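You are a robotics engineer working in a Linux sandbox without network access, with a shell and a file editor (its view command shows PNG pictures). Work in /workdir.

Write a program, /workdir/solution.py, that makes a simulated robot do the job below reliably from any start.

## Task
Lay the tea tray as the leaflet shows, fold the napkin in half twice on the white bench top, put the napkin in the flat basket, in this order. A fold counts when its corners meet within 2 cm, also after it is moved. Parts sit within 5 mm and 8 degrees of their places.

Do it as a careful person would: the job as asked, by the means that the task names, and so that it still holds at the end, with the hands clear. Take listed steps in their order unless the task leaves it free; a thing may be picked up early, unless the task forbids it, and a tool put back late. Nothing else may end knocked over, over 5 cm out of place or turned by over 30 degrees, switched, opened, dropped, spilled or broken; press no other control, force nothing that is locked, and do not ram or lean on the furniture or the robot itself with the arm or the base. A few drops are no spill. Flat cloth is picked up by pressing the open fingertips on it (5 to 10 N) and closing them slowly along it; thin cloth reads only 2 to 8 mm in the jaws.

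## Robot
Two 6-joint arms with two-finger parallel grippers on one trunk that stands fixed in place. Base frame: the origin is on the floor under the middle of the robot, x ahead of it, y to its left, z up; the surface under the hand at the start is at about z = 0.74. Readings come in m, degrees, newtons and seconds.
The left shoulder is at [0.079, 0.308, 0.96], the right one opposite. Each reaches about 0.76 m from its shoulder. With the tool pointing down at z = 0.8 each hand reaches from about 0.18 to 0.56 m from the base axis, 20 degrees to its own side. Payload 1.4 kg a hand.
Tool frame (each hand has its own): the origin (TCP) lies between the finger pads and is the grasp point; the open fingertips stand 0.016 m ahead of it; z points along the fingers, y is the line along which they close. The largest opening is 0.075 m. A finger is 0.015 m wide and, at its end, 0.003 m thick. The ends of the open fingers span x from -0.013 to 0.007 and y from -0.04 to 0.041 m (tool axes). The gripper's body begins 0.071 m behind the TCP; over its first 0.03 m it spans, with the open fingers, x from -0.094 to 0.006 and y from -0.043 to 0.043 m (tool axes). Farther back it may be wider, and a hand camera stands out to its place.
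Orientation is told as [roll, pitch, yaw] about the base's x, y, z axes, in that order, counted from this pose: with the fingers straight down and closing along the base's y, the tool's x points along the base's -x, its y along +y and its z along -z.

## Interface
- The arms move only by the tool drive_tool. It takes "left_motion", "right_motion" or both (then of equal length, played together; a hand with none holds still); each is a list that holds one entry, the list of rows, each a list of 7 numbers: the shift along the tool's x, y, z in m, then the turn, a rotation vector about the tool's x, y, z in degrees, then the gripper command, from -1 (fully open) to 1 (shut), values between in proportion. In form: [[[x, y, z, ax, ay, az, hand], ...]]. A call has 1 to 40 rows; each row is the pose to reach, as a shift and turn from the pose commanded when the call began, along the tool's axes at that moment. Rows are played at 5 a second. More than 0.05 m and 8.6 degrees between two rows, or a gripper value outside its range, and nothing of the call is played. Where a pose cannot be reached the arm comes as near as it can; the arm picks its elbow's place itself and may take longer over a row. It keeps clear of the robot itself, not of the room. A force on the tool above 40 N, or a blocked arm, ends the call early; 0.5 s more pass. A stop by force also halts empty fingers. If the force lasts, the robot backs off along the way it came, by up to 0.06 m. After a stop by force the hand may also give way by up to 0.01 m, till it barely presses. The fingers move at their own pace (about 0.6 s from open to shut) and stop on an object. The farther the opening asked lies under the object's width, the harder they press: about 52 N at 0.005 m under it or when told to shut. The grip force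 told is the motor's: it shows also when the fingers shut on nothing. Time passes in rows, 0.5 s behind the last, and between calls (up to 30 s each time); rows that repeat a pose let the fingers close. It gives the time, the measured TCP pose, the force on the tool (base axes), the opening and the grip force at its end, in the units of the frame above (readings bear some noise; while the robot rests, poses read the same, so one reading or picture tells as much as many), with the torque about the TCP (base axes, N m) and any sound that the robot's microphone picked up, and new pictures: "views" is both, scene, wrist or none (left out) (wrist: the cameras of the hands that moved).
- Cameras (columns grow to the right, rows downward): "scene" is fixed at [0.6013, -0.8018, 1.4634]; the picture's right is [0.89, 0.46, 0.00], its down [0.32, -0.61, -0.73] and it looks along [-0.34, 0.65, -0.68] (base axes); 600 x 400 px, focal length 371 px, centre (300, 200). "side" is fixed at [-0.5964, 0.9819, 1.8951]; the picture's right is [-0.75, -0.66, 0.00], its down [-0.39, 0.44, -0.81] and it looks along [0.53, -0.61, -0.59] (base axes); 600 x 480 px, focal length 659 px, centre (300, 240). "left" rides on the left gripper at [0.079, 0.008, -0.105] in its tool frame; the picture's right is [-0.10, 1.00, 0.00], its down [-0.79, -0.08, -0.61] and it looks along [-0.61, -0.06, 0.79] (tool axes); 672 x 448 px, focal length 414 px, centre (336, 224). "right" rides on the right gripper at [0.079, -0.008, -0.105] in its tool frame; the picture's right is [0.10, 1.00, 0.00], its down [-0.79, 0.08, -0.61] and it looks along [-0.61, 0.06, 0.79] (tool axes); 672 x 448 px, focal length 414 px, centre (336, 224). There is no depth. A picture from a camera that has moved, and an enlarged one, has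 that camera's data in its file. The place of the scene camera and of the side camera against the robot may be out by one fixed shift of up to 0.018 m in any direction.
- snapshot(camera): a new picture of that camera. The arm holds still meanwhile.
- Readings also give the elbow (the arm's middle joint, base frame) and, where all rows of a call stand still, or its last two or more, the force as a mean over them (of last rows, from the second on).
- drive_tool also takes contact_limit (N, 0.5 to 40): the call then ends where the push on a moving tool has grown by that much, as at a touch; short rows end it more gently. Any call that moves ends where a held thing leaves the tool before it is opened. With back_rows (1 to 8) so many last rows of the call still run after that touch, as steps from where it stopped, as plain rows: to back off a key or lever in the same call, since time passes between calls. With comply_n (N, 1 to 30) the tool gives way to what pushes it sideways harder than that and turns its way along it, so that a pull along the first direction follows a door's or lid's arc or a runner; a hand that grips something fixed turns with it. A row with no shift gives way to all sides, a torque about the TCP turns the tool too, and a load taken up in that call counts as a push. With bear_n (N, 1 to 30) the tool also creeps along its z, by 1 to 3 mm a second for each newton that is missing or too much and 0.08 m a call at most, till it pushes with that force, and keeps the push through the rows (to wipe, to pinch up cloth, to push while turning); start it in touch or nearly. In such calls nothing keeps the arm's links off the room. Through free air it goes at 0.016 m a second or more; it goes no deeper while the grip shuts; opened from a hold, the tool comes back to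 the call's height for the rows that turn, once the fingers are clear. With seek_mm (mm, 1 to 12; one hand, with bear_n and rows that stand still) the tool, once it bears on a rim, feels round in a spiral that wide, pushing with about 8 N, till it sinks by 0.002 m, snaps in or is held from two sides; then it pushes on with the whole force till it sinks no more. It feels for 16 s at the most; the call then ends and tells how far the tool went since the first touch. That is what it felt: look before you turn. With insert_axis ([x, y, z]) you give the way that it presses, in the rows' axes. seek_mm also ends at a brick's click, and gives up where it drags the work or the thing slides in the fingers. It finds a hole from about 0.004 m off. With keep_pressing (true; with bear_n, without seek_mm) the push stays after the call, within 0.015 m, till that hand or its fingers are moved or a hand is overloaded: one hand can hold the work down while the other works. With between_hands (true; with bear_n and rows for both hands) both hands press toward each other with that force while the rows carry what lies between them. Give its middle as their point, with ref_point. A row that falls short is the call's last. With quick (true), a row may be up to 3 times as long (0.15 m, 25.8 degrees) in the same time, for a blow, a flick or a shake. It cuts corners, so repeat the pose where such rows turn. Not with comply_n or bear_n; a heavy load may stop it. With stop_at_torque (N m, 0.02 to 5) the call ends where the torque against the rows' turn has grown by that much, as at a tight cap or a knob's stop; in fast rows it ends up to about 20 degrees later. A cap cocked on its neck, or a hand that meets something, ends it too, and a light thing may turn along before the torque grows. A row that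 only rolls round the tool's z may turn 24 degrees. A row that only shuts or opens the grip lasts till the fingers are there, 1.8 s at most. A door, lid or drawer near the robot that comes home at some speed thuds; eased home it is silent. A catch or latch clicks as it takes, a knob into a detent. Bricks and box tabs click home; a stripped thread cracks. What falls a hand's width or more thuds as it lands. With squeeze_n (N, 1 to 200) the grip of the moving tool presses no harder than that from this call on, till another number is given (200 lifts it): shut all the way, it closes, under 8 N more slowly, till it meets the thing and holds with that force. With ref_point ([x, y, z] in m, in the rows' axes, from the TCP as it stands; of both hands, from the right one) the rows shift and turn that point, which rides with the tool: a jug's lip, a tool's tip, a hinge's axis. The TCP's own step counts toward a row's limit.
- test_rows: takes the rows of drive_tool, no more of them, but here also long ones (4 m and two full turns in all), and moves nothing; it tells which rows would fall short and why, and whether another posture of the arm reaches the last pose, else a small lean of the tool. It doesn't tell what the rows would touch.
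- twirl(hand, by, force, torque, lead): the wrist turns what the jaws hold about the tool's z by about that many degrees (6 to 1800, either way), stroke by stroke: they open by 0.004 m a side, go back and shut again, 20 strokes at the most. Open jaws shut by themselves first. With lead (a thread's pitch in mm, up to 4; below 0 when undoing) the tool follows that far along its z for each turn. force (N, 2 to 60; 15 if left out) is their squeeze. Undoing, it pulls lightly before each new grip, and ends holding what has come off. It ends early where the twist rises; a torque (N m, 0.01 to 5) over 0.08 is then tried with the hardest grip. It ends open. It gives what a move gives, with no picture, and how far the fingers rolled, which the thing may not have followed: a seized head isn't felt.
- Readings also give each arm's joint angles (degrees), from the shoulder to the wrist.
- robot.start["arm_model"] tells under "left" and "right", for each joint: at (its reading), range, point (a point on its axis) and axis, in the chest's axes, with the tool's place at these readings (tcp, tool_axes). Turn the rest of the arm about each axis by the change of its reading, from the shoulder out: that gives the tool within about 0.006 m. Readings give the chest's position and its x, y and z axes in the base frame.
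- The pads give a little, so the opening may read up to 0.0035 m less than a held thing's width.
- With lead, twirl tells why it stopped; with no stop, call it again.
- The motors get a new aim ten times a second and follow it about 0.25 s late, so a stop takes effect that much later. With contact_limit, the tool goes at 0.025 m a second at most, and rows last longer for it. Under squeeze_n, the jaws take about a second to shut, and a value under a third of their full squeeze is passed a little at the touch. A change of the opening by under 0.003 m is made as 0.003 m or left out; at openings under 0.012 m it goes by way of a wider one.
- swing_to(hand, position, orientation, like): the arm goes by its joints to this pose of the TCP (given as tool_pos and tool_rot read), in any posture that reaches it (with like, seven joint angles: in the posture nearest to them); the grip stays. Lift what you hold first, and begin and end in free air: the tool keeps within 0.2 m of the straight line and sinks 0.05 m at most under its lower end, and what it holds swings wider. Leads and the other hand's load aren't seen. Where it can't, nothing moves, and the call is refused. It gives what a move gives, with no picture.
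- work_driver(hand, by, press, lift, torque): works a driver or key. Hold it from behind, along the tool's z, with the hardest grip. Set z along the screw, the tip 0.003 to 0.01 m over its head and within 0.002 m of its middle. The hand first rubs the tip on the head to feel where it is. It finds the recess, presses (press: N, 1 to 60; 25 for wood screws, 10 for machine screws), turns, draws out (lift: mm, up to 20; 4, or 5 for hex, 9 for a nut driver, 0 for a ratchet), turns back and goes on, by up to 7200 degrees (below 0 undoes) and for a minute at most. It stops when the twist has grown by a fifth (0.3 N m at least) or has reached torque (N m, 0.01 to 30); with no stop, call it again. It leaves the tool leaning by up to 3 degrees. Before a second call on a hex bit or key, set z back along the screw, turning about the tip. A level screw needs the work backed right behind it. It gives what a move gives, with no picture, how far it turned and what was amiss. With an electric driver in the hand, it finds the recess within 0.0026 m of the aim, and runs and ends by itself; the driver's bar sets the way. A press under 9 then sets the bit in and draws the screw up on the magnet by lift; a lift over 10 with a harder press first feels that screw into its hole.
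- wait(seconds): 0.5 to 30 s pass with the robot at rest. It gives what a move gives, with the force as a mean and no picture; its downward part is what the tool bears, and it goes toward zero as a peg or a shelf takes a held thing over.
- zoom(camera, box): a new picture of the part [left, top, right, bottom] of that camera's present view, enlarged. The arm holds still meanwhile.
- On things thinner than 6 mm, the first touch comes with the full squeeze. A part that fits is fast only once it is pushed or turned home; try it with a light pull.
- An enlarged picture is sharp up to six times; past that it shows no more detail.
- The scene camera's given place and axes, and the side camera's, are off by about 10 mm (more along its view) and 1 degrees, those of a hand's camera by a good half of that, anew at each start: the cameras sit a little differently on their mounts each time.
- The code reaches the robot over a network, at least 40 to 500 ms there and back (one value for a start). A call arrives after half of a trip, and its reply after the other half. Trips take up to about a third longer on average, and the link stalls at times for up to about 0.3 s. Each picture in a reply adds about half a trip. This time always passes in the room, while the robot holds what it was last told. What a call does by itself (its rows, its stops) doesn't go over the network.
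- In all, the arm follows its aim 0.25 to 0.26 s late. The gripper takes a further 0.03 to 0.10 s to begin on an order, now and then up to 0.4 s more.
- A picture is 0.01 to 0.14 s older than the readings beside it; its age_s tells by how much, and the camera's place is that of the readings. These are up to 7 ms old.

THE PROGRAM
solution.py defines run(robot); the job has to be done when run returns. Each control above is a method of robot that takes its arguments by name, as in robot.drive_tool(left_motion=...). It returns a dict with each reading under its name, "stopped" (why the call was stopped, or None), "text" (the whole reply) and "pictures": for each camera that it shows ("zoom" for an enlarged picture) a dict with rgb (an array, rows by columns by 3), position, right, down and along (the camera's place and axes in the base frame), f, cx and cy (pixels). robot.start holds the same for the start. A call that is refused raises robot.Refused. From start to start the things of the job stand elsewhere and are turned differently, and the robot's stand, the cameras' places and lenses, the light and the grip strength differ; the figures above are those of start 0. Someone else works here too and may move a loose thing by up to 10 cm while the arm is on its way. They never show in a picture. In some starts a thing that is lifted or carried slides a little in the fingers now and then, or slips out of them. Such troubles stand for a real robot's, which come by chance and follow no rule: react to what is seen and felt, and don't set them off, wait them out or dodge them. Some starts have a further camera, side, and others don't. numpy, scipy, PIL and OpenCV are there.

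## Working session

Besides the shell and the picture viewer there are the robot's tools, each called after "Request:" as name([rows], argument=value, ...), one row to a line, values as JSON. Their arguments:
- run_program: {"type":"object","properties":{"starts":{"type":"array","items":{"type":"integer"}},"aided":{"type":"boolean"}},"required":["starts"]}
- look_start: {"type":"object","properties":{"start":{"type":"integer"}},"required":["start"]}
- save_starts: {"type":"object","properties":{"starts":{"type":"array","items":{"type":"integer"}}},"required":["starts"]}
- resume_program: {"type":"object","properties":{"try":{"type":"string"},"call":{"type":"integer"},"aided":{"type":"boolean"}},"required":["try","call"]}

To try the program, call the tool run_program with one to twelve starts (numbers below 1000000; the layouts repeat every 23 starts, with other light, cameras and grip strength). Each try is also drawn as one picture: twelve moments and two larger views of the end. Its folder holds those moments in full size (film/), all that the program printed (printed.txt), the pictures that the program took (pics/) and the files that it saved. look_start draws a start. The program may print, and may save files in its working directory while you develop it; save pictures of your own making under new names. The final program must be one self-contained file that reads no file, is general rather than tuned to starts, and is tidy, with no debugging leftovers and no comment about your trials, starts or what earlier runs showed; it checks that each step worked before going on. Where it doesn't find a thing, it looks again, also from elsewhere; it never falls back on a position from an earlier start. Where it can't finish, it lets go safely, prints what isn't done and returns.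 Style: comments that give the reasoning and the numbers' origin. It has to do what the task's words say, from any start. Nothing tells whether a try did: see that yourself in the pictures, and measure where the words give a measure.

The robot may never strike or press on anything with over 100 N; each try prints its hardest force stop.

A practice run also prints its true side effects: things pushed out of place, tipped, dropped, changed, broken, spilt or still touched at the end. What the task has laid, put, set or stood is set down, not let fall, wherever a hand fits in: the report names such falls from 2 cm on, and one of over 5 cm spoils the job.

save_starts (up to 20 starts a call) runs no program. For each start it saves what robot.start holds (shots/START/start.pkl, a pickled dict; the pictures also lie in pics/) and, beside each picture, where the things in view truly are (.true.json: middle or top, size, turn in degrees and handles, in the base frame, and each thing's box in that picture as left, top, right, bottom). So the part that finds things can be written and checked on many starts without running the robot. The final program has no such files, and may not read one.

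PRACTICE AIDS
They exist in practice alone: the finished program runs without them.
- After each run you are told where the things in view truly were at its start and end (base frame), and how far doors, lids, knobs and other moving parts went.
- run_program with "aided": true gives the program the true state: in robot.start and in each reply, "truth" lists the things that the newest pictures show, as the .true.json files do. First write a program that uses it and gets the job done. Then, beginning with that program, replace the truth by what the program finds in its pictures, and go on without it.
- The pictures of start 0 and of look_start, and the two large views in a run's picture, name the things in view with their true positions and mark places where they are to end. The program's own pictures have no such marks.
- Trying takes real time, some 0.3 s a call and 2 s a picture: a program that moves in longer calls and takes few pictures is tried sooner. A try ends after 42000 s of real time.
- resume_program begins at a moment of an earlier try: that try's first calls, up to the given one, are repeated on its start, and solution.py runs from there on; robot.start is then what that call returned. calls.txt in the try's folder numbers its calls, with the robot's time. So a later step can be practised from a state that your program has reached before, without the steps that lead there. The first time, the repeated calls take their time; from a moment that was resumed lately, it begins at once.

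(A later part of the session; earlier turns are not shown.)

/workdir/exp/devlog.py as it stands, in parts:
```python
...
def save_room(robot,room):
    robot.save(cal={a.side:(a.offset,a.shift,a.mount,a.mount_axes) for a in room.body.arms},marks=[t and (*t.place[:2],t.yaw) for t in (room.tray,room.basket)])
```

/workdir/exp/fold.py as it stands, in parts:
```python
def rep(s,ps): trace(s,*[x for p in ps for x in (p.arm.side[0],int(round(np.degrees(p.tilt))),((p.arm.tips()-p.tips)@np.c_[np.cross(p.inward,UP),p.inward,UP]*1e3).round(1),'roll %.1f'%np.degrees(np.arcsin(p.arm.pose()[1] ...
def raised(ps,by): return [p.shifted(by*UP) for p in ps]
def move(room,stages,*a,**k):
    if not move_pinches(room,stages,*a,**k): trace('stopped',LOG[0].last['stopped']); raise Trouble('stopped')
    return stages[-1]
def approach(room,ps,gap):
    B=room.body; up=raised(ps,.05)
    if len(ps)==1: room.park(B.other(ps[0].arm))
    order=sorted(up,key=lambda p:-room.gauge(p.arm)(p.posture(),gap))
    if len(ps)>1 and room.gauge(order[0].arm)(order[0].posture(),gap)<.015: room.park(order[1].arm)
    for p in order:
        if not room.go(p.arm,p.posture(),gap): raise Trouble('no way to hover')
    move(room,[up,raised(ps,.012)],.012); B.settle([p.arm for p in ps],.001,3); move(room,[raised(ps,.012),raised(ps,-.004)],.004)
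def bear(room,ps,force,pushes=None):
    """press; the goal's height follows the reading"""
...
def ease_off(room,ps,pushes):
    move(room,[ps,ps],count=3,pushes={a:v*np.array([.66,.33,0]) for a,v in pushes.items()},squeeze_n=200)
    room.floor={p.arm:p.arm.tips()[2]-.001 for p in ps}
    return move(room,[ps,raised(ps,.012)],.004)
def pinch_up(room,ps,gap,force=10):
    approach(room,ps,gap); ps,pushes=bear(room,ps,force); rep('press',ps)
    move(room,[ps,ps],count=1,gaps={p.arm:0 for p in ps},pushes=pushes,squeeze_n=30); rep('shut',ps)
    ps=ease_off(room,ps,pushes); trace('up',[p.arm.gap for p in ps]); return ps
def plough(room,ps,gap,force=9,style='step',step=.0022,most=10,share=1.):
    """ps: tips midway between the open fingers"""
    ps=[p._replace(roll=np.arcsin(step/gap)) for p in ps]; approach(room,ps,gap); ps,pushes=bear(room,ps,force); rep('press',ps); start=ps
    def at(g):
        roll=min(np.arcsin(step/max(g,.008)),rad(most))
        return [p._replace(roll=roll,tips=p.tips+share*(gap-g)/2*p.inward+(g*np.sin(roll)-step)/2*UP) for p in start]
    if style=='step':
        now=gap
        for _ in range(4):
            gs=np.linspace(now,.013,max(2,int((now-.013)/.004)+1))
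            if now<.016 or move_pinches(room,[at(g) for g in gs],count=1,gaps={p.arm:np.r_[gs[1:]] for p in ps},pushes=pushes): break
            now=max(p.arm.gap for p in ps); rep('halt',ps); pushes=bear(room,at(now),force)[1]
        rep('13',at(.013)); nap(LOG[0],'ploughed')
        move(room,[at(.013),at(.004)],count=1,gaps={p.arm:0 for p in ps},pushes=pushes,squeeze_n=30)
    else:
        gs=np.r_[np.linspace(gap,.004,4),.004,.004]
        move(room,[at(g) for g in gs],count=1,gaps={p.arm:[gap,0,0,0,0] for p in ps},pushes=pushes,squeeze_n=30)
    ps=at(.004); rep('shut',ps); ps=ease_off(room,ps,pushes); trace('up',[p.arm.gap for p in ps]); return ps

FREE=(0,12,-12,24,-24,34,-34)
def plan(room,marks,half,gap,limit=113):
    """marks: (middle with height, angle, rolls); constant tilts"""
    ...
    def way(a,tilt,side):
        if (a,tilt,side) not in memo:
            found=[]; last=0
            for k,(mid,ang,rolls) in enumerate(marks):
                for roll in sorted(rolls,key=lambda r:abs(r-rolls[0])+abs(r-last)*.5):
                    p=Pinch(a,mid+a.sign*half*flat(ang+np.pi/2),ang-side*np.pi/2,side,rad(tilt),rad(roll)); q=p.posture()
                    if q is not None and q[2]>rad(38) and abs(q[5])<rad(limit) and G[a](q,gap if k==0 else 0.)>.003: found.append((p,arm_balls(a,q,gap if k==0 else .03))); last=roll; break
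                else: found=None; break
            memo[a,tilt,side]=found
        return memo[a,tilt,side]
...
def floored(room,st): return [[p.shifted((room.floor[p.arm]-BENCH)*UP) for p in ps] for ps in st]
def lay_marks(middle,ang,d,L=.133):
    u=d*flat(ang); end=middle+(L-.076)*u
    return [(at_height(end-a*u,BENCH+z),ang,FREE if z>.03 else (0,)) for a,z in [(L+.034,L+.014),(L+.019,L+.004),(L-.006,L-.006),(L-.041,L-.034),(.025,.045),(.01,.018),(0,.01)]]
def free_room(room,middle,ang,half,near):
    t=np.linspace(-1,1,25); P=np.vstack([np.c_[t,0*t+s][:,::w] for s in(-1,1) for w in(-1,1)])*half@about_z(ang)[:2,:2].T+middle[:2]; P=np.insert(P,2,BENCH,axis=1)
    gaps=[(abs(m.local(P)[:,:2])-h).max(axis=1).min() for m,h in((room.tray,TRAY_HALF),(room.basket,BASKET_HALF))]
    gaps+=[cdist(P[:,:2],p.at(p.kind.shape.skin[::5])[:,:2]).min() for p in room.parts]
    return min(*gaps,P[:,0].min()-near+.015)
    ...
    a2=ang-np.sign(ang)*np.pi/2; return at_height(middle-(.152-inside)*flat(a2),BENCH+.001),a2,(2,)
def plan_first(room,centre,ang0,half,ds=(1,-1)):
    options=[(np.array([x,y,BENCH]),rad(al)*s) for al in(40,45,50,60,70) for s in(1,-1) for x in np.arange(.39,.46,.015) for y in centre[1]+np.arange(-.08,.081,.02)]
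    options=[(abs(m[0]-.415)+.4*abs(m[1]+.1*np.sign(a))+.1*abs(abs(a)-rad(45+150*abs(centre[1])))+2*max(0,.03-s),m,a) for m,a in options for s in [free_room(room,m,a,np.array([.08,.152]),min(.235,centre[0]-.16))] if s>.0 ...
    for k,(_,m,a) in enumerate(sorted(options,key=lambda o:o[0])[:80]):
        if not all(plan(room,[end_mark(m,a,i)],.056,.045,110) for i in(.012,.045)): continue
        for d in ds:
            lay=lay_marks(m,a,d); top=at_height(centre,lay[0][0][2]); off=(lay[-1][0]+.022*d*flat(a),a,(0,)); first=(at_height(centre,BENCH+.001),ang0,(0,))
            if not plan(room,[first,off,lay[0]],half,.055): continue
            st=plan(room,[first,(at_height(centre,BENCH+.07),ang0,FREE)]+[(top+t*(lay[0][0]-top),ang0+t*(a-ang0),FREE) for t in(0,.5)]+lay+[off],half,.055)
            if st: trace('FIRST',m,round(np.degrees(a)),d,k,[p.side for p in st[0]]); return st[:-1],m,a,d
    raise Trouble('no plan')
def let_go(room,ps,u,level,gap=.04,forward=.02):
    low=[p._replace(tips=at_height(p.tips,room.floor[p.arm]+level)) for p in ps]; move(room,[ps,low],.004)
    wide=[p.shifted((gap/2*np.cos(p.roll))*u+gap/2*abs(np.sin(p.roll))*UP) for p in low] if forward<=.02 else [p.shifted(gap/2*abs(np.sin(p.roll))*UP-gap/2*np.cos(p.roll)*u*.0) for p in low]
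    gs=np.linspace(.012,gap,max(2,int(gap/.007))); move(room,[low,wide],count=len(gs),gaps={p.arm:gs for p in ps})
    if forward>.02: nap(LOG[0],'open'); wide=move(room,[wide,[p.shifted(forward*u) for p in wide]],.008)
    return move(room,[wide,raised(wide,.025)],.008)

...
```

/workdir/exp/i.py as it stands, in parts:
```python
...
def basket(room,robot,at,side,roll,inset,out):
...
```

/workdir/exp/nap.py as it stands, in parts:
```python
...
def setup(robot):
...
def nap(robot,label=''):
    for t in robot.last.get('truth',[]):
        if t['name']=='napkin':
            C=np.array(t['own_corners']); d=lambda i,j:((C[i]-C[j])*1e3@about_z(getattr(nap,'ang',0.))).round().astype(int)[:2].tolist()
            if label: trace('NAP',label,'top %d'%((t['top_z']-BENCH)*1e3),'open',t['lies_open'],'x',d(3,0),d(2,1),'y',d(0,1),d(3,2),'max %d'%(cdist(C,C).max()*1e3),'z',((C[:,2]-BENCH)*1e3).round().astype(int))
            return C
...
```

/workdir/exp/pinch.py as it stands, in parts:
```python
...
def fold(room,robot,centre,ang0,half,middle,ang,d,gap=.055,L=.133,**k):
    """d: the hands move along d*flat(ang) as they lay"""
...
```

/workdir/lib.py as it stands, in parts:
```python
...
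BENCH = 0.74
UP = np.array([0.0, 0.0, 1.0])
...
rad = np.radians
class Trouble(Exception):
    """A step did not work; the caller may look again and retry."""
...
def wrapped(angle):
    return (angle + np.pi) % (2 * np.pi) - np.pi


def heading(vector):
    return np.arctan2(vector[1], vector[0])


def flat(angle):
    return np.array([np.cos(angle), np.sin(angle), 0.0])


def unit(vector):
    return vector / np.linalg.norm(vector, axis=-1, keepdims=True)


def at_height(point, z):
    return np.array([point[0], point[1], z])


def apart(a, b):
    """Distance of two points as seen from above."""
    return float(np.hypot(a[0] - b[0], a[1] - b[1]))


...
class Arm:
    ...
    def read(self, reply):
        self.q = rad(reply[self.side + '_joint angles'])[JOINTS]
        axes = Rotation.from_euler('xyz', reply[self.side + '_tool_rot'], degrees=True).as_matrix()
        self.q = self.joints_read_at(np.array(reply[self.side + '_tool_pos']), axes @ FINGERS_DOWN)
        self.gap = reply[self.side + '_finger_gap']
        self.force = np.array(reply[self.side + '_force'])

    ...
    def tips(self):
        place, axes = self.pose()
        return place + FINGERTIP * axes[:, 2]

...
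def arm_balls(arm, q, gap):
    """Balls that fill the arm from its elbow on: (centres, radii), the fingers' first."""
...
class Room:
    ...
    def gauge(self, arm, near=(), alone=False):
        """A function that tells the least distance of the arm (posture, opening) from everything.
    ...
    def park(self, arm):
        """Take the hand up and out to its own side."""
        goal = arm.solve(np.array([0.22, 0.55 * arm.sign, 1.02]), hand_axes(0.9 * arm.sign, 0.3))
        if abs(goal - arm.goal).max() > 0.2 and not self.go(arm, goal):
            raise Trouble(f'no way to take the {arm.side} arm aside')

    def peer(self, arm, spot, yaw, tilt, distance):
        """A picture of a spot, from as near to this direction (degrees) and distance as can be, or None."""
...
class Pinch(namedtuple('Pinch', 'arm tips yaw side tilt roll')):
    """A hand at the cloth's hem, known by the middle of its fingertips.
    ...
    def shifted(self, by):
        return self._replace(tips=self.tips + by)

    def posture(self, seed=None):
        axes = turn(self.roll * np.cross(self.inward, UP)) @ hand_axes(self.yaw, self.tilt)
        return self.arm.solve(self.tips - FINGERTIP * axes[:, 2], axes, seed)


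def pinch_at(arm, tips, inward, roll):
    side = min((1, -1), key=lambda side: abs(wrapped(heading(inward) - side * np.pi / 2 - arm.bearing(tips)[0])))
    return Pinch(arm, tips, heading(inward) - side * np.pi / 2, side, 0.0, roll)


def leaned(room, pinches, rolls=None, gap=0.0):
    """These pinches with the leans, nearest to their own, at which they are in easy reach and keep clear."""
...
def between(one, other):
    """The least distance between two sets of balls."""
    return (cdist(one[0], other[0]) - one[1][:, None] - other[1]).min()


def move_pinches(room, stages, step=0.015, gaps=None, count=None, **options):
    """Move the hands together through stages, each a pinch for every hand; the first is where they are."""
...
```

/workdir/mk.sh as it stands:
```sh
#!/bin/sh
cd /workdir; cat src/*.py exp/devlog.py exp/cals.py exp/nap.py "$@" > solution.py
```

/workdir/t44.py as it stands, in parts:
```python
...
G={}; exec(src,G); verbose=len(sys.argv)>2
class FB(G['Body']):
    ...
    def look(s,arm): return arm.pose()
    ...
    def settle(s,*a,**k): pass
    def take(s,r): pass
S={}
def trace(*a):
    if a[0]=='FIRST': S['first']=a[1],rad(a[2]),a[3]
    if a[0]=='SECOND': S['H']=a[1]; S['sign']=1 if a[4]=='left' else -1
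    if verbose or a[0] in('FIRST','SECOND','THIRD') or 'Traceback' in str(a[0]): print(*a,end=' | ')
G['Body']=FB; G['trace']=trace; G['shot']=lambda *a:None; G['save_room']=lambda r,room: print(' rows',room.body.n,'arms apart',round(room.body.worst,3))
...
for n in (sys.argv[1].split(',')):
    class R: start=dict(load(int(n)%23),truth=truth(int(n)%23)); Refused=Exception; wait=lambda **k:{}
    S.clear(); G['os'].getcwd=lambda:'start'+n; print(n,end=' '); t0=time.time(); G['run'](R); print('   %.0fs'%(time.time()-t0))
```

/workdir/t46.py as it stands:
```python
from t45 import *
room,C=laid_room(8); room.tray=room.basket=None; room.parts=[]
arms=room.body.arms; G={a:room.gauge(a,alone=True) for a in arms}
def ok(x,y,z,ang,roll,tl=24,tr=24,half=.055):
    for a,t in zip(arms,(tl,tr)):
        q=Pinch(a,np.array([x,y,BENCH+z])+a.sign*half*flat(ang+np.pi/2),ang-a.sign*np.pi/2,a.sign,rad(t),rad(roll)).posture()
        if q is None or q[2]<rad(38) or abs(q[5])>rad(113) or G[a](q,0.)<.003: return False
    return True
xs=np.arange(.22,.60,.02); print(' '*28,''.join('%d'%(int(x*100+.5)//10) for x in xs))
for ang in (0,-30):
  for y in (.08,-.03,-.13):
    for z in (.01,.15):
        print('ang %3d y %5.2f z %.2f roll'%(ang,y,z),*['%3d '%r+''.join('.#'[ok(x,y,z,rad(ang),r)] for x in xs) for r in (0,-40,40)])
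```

```bash
cd /workdir && python3 - <<'EOF'
s=open('exp/fold.py').read()
s=s.replace("""    room.floor={p.arm:p.arm.tips()[2]-.001 for p in ps}
""","""    room.floor={**getattr(room,'floor',{}),**{p.arm:p.arm.tips()[2]-.001 for p in ps}}
""")
a=s.index('def pinch_up'); b=s.index('def plough')
s=s[:a]+'''def nip(room,ps,force,squeeze=30):
    for _ in range(3):
        ps,pushes=bear(room,ps,force); rep('press',ps)
        if move_pinches(room,[ps,ps],count=1,gaps={p.arm:0 for p in ps},pushes=pushes,squeeze_n=squeeze) and move_pinches(room,[ps,ps],count=3,pushes=pushes,squeeze_n=200): break
        for p in ps: p.arm.jaws=max(p.arm.gap,0)
        rep('halt',ps)
    rep('shut',ps); ps=ease_off(room,ps,pushes); trace('up',[p.arm.gap for p in ps]); return ps
def pinch_up(room,ps,gap,force=10,squeeze=30):
    approach(room,ps,gap); return nip(room,ps,force,squeeze)
'''+s[b:]
s=s.replace('''def approach(room,ps,gap):''','''def descend(room,ps):
    room.body.settle([p.arm for p in ps],.001,3); move(room,[raised(ps,.012),raised(ps,-.004)],.004)
def approach(room,ps,gap,down=True):''').replace("move(room,[up,raised(ps,.012)],.012); B.settle([p.arm for p in ps],.001,3); move(room,[raised(ps,.012),raised(ps,-.004)],.004)","move(room,[up,raised(ps,.012)],.012)\n    if down: descend(room,ps)")
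s=s.replace("for roll in sorted(rolls,key=lambda r:abs(r-rolls[0])+abs(r-last)*.5):","for roll in sorted(rolls,key=lambda r:abs(r-rolls[0])+abs(r-last)*.5):")
open('exp/fold.py','w').write(s)
EOF
cat > exp/r.py <<'EOF'
def looks(room):
    for a in room.body.arms: room.body.look(a)
def layers(robot,label,order,u):
    """corners from the top layer down: how far each is toward the hand / to the left of the top one"""
    C=nap(robot); d=(C[order]-C[order[0]])*1e3
    trace(label,'u',(d[1:]@u).round().astype(int),'v',(d[1:]@np.cross(UP,u)).round().astype(int),*(['z',(d[1:,2]).round().astype(int)] if label.startswith('hang') else []),'max %d'%(cdist(C,C).max()*1e3)); return C
def path(kind,r,L=.133):
    t=rad(r); H=L+.014-.03*np.sin(t)**2; back=.03*np.sin(t)
    if kind=='base': w=[(L+.034-back,H),(L+.019-back,H-.01),(L-.006-back,H-.02),(L-.041-back,H-.048),(.025,.042),(.01,.02),(0,.012)]
    if kind=='long': w=[(.24,H),(.225,H-.012),(.19,H-.025),(.13,H-.05),(.06,.04),(.02,.02),(0,.012)]
    return w
def run(robot):
    robot,room,n=setup(robot); B=room.body; X,Y=flat(0),flat(np.pi/2)
    V=dict(lift=None,gap=64,force=10,squeeze=30,ih=24,ic=15)
    V.update({'100':{},'102':dict(force=5),'103':dict(gap=70),'104':dict(gap=70,force=5),'106':dict(squeeze=7),'108':dict(gap=60,ih=15,force=8),'111':dict(lift=25,force=8),'112':dict(lift=25,gap=55,force=8),
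              '21':dict(lift=45,force=8),'19':dict(lift=0,force=8),'11':dict(force=16),'8':dict(ih=34)}.get(n,{})); trace(V)
    nap.ang=0.
    try:
        robot.tag='f1'; C=nap(robot,'start'); c=C.mean(0)
        st,mid,al,d=plan_first(room,c,heading((C[[3,2]]-C[[0,1]]).mean(0)),.152-.03,(-1,)); u=d*flat(al)
        ps=pinch_up(room,st[0],.055); st=floored(room,st); move(room,[ps]+st[1:5],.014); nap.ang=al; move(room,st[4:],.012)
        ps=let_go(room,st[-1],u,.007); C=nap(robot,'FOLD1')
        robot.tag='f2'; gap,ih,ic=V['gap']/1e3,V['ih']/1e3,V['ic']/1e3
        v=unit(at_height((C[[0,3]]-C[[1,2]]).mean(0),0)); u=d*np.cross(v,UP); c=C[[3,2]].mean(0)+(ih+.148-ic)/2*u; half=(.148-ic-ih)/2
        a2=heading(v)-np.pi/2-np.sign(al)*np.pi/2; crease=int(u@flat(a2+np.pi/2)<0); order=[1,2,3,0] if al<0 else [0,3,2,1]; order=order[::-1]
        lays=[('base',20,.012),('base',40,.012),('base',40,.04),('long',40,.012),('base',55,.012)]; st=None
        for drop,E in product(range(3),sorted((np.array([x,y,BENCH]) for x in(.33,.35,.31) for y in np.arange(-.12,.1,.02)),key=lambda E:abs(E[1]+.02)+abs(E[0]-.33))):
            use=[l for l in lays if not(drop>0 and l[0]=='long') and not(drop>1 and l[1]==20)]
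            if free_room(room,E+(.12 if drop==0 else .085)*X,0,np.array([.14 if drop==0 else .1,.08]),.22)<.01 or any(apart(p.place,E+.15*X)<.1 for p in room.parts): continue
            marks=[(at_height(c,BENCH+.001),a2,(0,)),(at_height(c,BENCH+.07),a2,FREE),(at_height(c,BENCH+.147),a2,FREE),(at_height((c+E+.15*X)/2,BENCH+.147),a2/2,(20,0,34))]
            for kind,r,_ in use: marks+=[(E+a*X+z*UP,0.,(r,)) for a,z in path(kind,r)]
            if not plan(room,[marks[0],marks[4],marks[-1]],half,gap): continue
            st=plan(room,marks,half,gap)
            if st: break
        else: raise Trouble('no plan 2')
        trace('SECOND',E,[round(np.degrees(p.tilt)) for p in st[0]],'hem hand',['right','left'][crease],'drop',drop); nap.ang=a2
        if V['lift'] is None: ps=pinch_up(room,st[0],gap,V['force'],V['squeeze'])
        else:
            approach(room,st[0],gap,False); one,two=[st[0][crease]],[st[0][1-crease]]
            descend(room,one); one=nip(room,one,V['force']); high=move(room,[one,raised(one,V['lift']/1e3-.011)],.006); nap(robot,'tent'); B.look(two[0].arm)
            descend(room,two); two=nip(room,two,V['force']); one=move(room,[high,one],.006); ps=(one+two)[::1-2*crease]
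        nap(robot,'pinched'); looks(room); st=floored(room,st); u=-X
        ps=move(room,[ps]+st[1:4],.014); nap.ang=0.
        for k,(kind,r,step) in enumerate(use):
            way=st[4+7*k:11+7*k]
            if k: ps=move(room,[ps,[p._replace(tips=(p.tips+q.tips)/2+.03*UP,roll=q.roll) for p,q in zip(ps,way[0])]],.02)
            move(room,[ps,way[0],way[0]],.02); robot.last=B.take(robot.wait(seconds=.6)); C=layers(robot,'hang%d'%r,order,u)
            if k==0 and cdist(C,C).max()>.07: looks(room); raise Trouble('bad hang')
            if k==len(use)-1: looks(room)
            ps=move(room,way,step); layers(robot,'  laid %s %d %d'%(kind,r,step*1e3),order,u)
        def release(ps,u,gap=.03):
            wide=[p.shifted(gap/2*(abs(np.sin(p.roll))*UP-np.cos(p.roll)*u)) for p in ps]
            move(room,[ps,wide],count=4,gaps={p.arm:np.linspace(.012,gap,4) for p in ps})
            off=[p.shifted(.032*(abs(np.sin(p.roll))*u+np.cos(p.roll)*UP)) for p in wide]; return move(room,[wide,off,raised(off,.03)],.008)
        release(ps,u); C=layers(robot,'FOLD2',order,u); looks(room)
        room.park(B.left); room.peer(B.right,E+.06*X,40,0,.28)
        robot.tag='b'; gap=.065; hem=C.mean(0)-.148*X+(2*crease-1)*-.075*Y; trace('hem',(hem-E)*1e3)
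        ps=leaned(room,[pinch_at(B.right,at_height(hem+X*(gap/2-.008),BENCH+.001),X,rad(2))],gap=gap); ps=pinch_up(room,ps,gap); layers(robot,'pinched',order,u); B.look(B.right)
        b=room.basket; L=.13; p=ps[0]; u=min((s*b.axes[:,i] for s in(1,-1) for i in(0,1)),key=lambda v:v[1]); order=order[::-1]
        q=p._replace(yaw=p.yaw+wrapped(heading(u)-heading(p.inward)),tilt=0.); end=at_height(b.place,room.floor[q.arm])+(L-.074)*u; G=room.gauge(B.right)
        rim=[(.195,L+.012),(.16,L+.008),(.12,L-.005),(.08,.095),(.04,.06),(.012,.036),(0,.024)]; direct=[(L+.005,L+.055),(L-.01,L+.005),(L-.03,L-.012),(L-.06,L-.04),(.012,.036),(0,.024)]
        ps=move(room,[[p],[p.shifted(.05*UP+.03*X)],[p.shifted((L+.03)*UP+.09*X)]],.014); trace('THIRD',u)
        for k,(name,w,r) in enumerate((('rim',rim,0),('direct',direct,45),('rim',rim,45))):
            for tilt in (0,12,24):
                way=[[q._replace(tips=end-(a-.03*np.sin(rad(r))*(z>.09))*u+(z-.015*(r>0)*(z>.09))*UP,roll=-rad(r),tilt=rad(tilt))] for a,z in w]
                if all(x is not None and x[2]>rad(38) and G(x,0.)>.002 for x in (y[0].posture() for y in way)): break
            else: trace('skip',name,r); continue
            up=[way[0][0]._replace(tips=at_height(way[0][0].tips,BENCH+L+.05))]
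            move(room,[ps]+([[ps[0]._replace(tips=at_height(ps[0].tips-.08*u,BENCH+L+.05))]] if k else [])+[up,way[0],way[0]],.02); robot.last=B.take(robot.wait(seconds=.6)); layers(robot,'hang%d'%r,order,u)
            move(room,way[:4],.012)
            if k!=1: B.look(B.right)
            ps=move(room,way[3:],.012); C=layers(robot,'  laid %s %d'%(name,r),order,u)
        release(ps,u); C=layers(robot,'BASKET',order,u); trace('at',((C.mean(0)-b.place)@np.c_[u,np.cross(UP,u)]*1e3).round())
        room.peer(B.right,room.basket.place,30,0,.3)
    except Trouble as e: print('GAVE UP',robot.tag,e); trace('GAVE UP',e)
    except Exception:
        import traceback; trace(traceback.format_exc()); print('CRASH')
    finally: save_room(robot,room)
EOF
sed -i "s/S\['sign'\]=1 if a\[4\]=='left' else -1/S['sign']=1 if a[4]=='left' else -1; S['H']=a[1]+[.135,0,0]/; s/class R: start=dict(load(int(n)%23),truth=truth(int(n)%23)); Refused=Exception; wait=lambda \*\*k:{}/class R: start=dict(load(int(n)%23),truth=truth(int(n)%23)); Refused=Exception; wait=lambda **k:dict(R.start,pictures={})/; s/def take(s,r): pass/def take(s,r): return r/; s/a\[0\] in('FIRST','SECOND','THIRD')/a[0] in('FIRST','SECOND','THIRD','skip')/" t44.py
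./mk.sh exp/fold.py exp/r.py && (python3 t44.py 100,102,103,104,106,108 > /tmp/a.txt & python3 t44.py 111,112,21,19,11,8 > /tmp/b.txt; wait; cat /tmp/a.txt /tmp/b.txt | sed -E 's/ +/ /g' | cut -c1-330)
```

```text
100 FIRST [ 0.405 -0.01775 0.74 ] 45 -1 1 [1, -1] | GAVE UP f2 no plan 2
 rows 157 arms apart 0.018
 3s
102 FIRST [0.42 0.02225 0.74 ] 50 -1 3 [1, -1] | GAVE UP f2 no plan 2
 rows 160 arms apart 0.016
 4s
103 FIRST [ 0.42 -0.05775 0.74 ] 45 -1 0 [1, -1] | GAVE UP f2 no plan 2
 rows 157 arms apart 0.018
 4s
104 FIRST [ 0.42 -0.089 0.74 ] 60 -1 0 [1, 1] | GAVE UP f2 no plan 2
 rows 162 arms apart 0.02
 3s
106 FIRST [ 0.405 -0.0255 0.74 ] -50 -1 2 [1, -1] | GAVE UP f2 no plan 2
 rows 159 arms apart 0.014
 3s
108 FIRST [ 0.405 -0.06775 0.74 ] 50 -1 0 [1, 1] | GAVE UP f2 no plan 2
 rows 158 arms apart 0.016
 3s
111 FIRST [ 0.42 -0.10075 0.74 ] 60 -1 0 [1, 1] | GAVE UP f2 no plan 2
 rows 159 arms apart 0.033
 4s
112 FIRST [ 0.42 -0.1405 0.74 ] 70 -1 0 [1, 1] | GAVE UP f2 no plan 2
 rows 158 arms apart 0.047
 2s
21 FIRST [ 0.42 -0.063 0.74 ] 60 -1 0 [1, 1] | GAVE UP f2 no plan 2
 rows 159 arms apart 0.01
 4s
19 FIRST [ 0.42 -0.08075 0.74 ] 60 -1 0 [1, 1] | GAVE UP f2 no plan 2
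 rows 159 arms apart 0.035
 4s
11 FIRST [ 0.42 -0.05775 0.74 ] 45 -1 0 [1, -1] | GAVE UP f2 no plan 2
 rows 157 arms apart 0.018
 4s
8 FIRST [0.405 0.02225 0.74 ] -45 -1 0 [1, -1] | GAVE UP f2 no plan 2
 rows 157 arms apart 0.018
 4s
```

```bash
cd /workdir && python3 - <<'EOF'
s=open('exp/fold.py').read()
a=s.index('def plan_first'); b=s.index('def let_go')
s=s[:a]+'''def plan_first(room,centre,ang0,half,ds=(-1,)):
    options=[(np.array([x,y,BENCH]),rad(al)*s) for al in(45,50,55,60,70) for s in(1,-1) for x in np.arange(.345,.44,.015) for y in centre[1]+np.arange(-.08,.081,.02)]
    options=[(abs(m[0]-.38)+.4*abs(m[1]+.04*np.sign(a))+.1*abs(abs(a)-rad(50+120*abs(centre[1])))+2*max(0,.03-s),m,a) for m,a in options for s in [free_room(room,m,a,np.array([.08,.152]),min(.235,centre[0]-.16))] if s>.008]
    for k,(_,m,a) in enumerate(sorted(options,key=lambda o:o[0])[:120]):
        if not all(plan(room,[(m+[x,y,.001],a-np.sign(a)*rad(90+2),(0,))],.055,.064,111) for x,y in((.012,.012),(.012,-.012),(-.012,0))): continue
        for d in ds:
            lay=lay_marks(m,a,d); top=at_height(centre,lay[0][0][2]); off=(lay[-1][0]+.022*d*flat(a),a,(0,)); first=(at_height(centre,BENCH+.001),ang0,(0,))
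            if not plan(room,[first,off,lay[0]],half,.055): continue
            st=plan(room,[first,(at_height(centre,BENCH+.07),ang0,FREE)]+[(top+t*(lay[0][0]-top),ang0+t*(a-ang0),FREE) for t in(0,.5)]+lay+[off],half,.055)
            if st: trace('FIRST',m,round(np.degrees(a)),d,k,[p.side for p in st[0]],[round(np.degrees(p.tilt)) for p in st[0]]); return st[:-1],m,a,d
    raise Trouble('no plan')
'''+s[b:]
open('exp/fold.py','w').write(s)
EOF
./mk.sh exp/fold.py exp/r.py && (python3 t44.py 100,102,103,104,106,108 > /tmp/a.txt & python3 t44.py 111,112,21,19,11,8 > /tmp/b.txt; wait; cat /tmp/a.txt /tmp/b.txt | tr -d '\n' | sed -E 's/ +/ /g; s/([0-9]+s)/\1\n/g' | cut -c1-330)
```

```text
100 FIRST [0.39 0.04225 0.74 ] -50 -1 1 [-1, -1] [0, 8] | GAVE UP f2 no plan 2 rows 154 arms apart 0.035 4s
102 FIRST [0.39 0.02225 0.74 ] -50 -1 0 [1, -1] [0, 8] | GAVE UP f2 no plan 2 rows 157 arms apart 0.018 3s
103 FIRST [ 0.405 -0.03775 0.74 ] 50 -1 0 [1, -1] [8, 0] | GAVE UP f2 no plan 2 rows 157 arms apart 0.016 4s
104 FIRST [ 0.39 -0.069 0.74 ] 60 -1 0 [1, 1] [0, 0] | GAVE UP f2 no plan 2 rows 160 arms apart 0.02 4s
106 FIRST [ 0.39 -0.0455 0.74 ] 50 -1 11 [1, -1] [8, 0] | GAVE UP f2 no plan 2 rows 158 arms apart 0.011 4s
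108 FIRST [ 0.39 -0.04775 0.74 ] 55 -1 0 [1, 1] [0, 0] | GAVE UP f2 no plan 2 rows 158 arms apart 0.017 3s
111 FIRST [ 0.42 -0.04075 0.74 ] 55 -1 0 [1, 1] [8, 0] | GAVE UP f2 no plan 2 rows 159 arms apart 0.03 4s
112 FIRST [ 0.405 -0.1205 0.74 ] 70 -1 1 [1, 1] [8, 0] | GAVE UP f2 no plan 2 rows 158 arms apart 0.04 2s
21 FIRST [ 0.42 -0.063 0.74 ] 60 -1 0 [1, 1] [0, 0] | GAVE UP f2 no plan 2 rows 159 arms apart 0.01 4s
19 FIRST [ 0.42 -0.04075 0.74 ] 55 -1 0 [1, 1] [8, 0] | GAVE UP f2 no plan 2 rows 160 arms apart 0.032 4s
11 FIRST [0.405 0.02225 0.74 ] -50 -1 2 [-1, -1] [0, 8] | GAVE UP f2 no plan 2 rows 158 arms apart 0.029 5s
8 FIRST [0.39 0.04225 0.74 ] -50 -1 1 [-1, -1] [0, 0] | GAVE UP f2 no plan 2 rows 154 arms apart 0.019 4s
```

```bash
cd /workdir && sed -i 's/for ang in (0,-30):/for ang in (0,):/; s/for r in (0,-40,40)/for r in (20,30,48,55)/' t46.py && python3 t46.py; python3 - <<'EOF'
import re
s=open('/workdir/t46.py').read()
s=s[:s.index("xs=")]+'''
for roll in (0,20,40,55):
  for z in (.012,.14):
    ps=[Pinch(a,np.array([.38,-.02,BENCH+z])+a.sign*.055*flat(np.pi/2),-a.sign*np.pi/2,a.sign,rad(24),rad(roll)) for a in arms]; qs=[p.posture() for p in ps]
    print(roll,z,[q is not None and np.degrees(q).round() for q in qs],all(q is not None for q in qs) and round(between(*[arm_balls(a,q,.03) for a,q in zip(arms,qs)]),3))
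'''
open('/workdir/t47.py','w').write(s)
EOF
python3 t47.py
```

```text
                             2222333334444455555
ang   0 y  0.08 z 0.01 roll  20 ...################  30 ...################  48 ......#############  55 ........###########
ang   0 y  0.08 z 0.15 roll  20 ##################.  30 ###################  48 #...###############  55 .....##############
ang   0 y -0.03 z 0.01 roll  20 ...################  30 ...################  48 ......#############  55 ........###########
ang   0 y -0.03 z 0.15 roll  20 ###################  30 ###################  48 ###################  55 ###################
ang   0 y -0.13 z 0.01 roll  20 ...##############..  30 .....##############  48 .......############  55 ..........#########
ang   0 y -0.13 z 0.15 roll  20 ################...  30 ##################.  48 .......############  55 ........###########
0 0.012 [array([ 35.,  40., 103.,  25.,  71., -54.]), array([ 32.,  33., 112.,  20.,  71., -58.])] 0.013
0 0.14 [array([ 35.,  27.,  90.,  50.,  71., -54.]), array([ 32.,  20.,  99.,  46.,  71., -58.])] 0.013
20 0.012 [array([ 41.,  32., 123.,  -4.,  85., -54.]), array([ 38.,  26., 133., -10.,  84., -56.])] 0.012
20 0.14 [array([ 41.,  14., 113.,  24.,  85., -54.]), array([ 38.,   6., 121.,  21.,  84., -56.])] 0.012
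40 0.012 [array([ 48.,  34., 138., -35., 100., -57.]), array([ 45.,  30., 147., -44.,  99., -59.])] 0.013
40 0.14 [array([ 48.,   8., 131.,  -3., 100., -57.]), array([ 45.,  -0., 139.,  -6.,  99., -59.])] 0.013
55 0.012 [array([ 52.,  44., 143., -62., 111., -63.]), array([ 50.,  43., 153., -74., 110., -64.])] 0.013
55 0.14 [array([ 52.,  11., 143., -29., 111., -63.]), array([ 50.,   2., 151., -32., 110., -64.])] 0.013
```

```bash
cd /workdir && sed -i "s/('base',55,.012)/('base',48,.012)/; s/for x in(.33,.35,.31)/for x in(.345,.36,.375)/; s/(.24,H),(.225,H-.012),(.19,H-.025),(.13,H-.05)/(.225,H),(.21,H-.012),(.18,H-.027),(.125,H-.055)/" exp/r.py && ./mk.sh exp/fold.py exp/r.py && (python3 t44.py 100,102,103,104,106,108 > /tmp/a.txt & python3 t44.py 111,112,21,19,11,8 > /tmp/b.txt; wait; cat /tmp/a.txt /tmp/b.txt | tr -d '\n' | sed -E 's/ +/ /g; s/([0-9]+s)/\1\n/g; s/FIRST[^|]*\|//g' | cut -c1-330)
```

```text
100  SECOND [ 0.345 -0.02 0.74 ] [24, 32] hem hand right drop 0 | GAVE UP b the right arm does not reach that far rows 572 arms apart 0.026 4s
102  SECOND [ 0.345 -0.02 0.74 ] [24, 32] hem hand right drop 0 | GAVE UP b the right arm does not reach that far rows 573 arms apart 0.018 3s
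103  SECOND [ 0.345 -0.02 0.74 ] [24, 32] hem hand left drop 0 | THIRD [ 0.00615996 -0.99998103 -0. ] | rows 776 arms apart 0.016 4s
104  SECOND [ 0.345 -0.02 0.74 ] [24, 32] hem hand left drop 0 | GAVE UP b the right arm does not reach that far rows 575 arms apart 0.02 4s
106  SECOND [3.45000000e-01 2.77555756e-17 7.40000000e-01] [24, 32] hem hand left drop 0 | GAVE UP b the right arm does not reach that far rows 610 arms apart 0.011 6s
108  SECOND [ 0.345 -0.02 0.74 ] [24, 24] hem hand left drop 0 | GAVE UP b the right arm does not reach that far rows 575 arms apart 0.016 4s
111  SECOND [ 0.345 -0.02 0.74 ] [24, 32] hem hand left drop 0 | GAVE UP b the right arm does not reach that far rows 626 arms apart 0.027 4s
112  SECOND [ 0.345 -0.08 0.74 ] [24, 24] hem hand left drop 0 | THIRD [-0.00704994 -0.99997515 -0. ] | GAVE UP b the right arm does not reach that far rows 803 arms apart 0.011 3s
21  SECOND [ 0.345 -0.02 0.74 ] [24, 32] hem hand left drop 0 | GAVE UP b the right arm does not reach that far rows 633 arms apart 0.01 4s
19  SECOND [ 0.345 -0.02 0.74 ] [24, 32] hem hand left drop 0 | GAVE UP b the right arm does not reach that far rows 625 arms apart 0.027 4s
11  SECOND [ 0.345 -0.02 0.74 ] [24, 32] hem hand right drop 0 | GAVE UP b the right arm does not reach that far rows 576 arms apart 0.026 4s
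8  SECOND [ 0.345 -0.02 0.74 ] [24, 32] hem hand right drop 0 | GAVE UP b the right arm does not reach that far rows 573 arms apart 0.016 4s
```

```bash
cd /workdir && sed -i "s/\[p.shifted((L+.03)\*UP+.09\*X)\]\],.014)/[p.shifted((L+.03)*UP+.07*X)._replace(roll=rad(18))]],.014)/" exp/r.py && ./mk.sh exp/fold.py exp/r.py && (python3 t44.py 100,102,103,104,106,108 > /tmp/a.txt & python3 t44.py 111,112,21,19,11,8 > /tmp/b.txt; wait; cat /tmp/a.txt /tmp/b.txt | tr -d '\n' | sed -E 's/ +/ /g; s/([0-9]+s)/\1\n/g; s/(FIRST|SECOND|THIRD)[^|]*\|//g' | cut -c1-330)
```

```text
100    rows 775 arms apart 0.026 4s
102    rows 775 arms apart 0.018 4s
103    rows 777 arms apart 0.016 4s
104    GAVE UP b the right arm does not reach that far rows 696 arms apart 0.02 4s
106    rows 810 arms apart 0.011 6s
108    rows 778 arms apart 0.016 4s
111    rows 827 arms apart 0.027 5s
112    GAVE UP b the right arm does not reach that far rows 803 arms apart 0.011 4s
21    rows 836 arms apart 0.01 5s
19    rows 826 arms apart 0.027 5s
11    rows 779 arms apart 0.026 5s
8    rows 776 arms apart 0.016 4s
```

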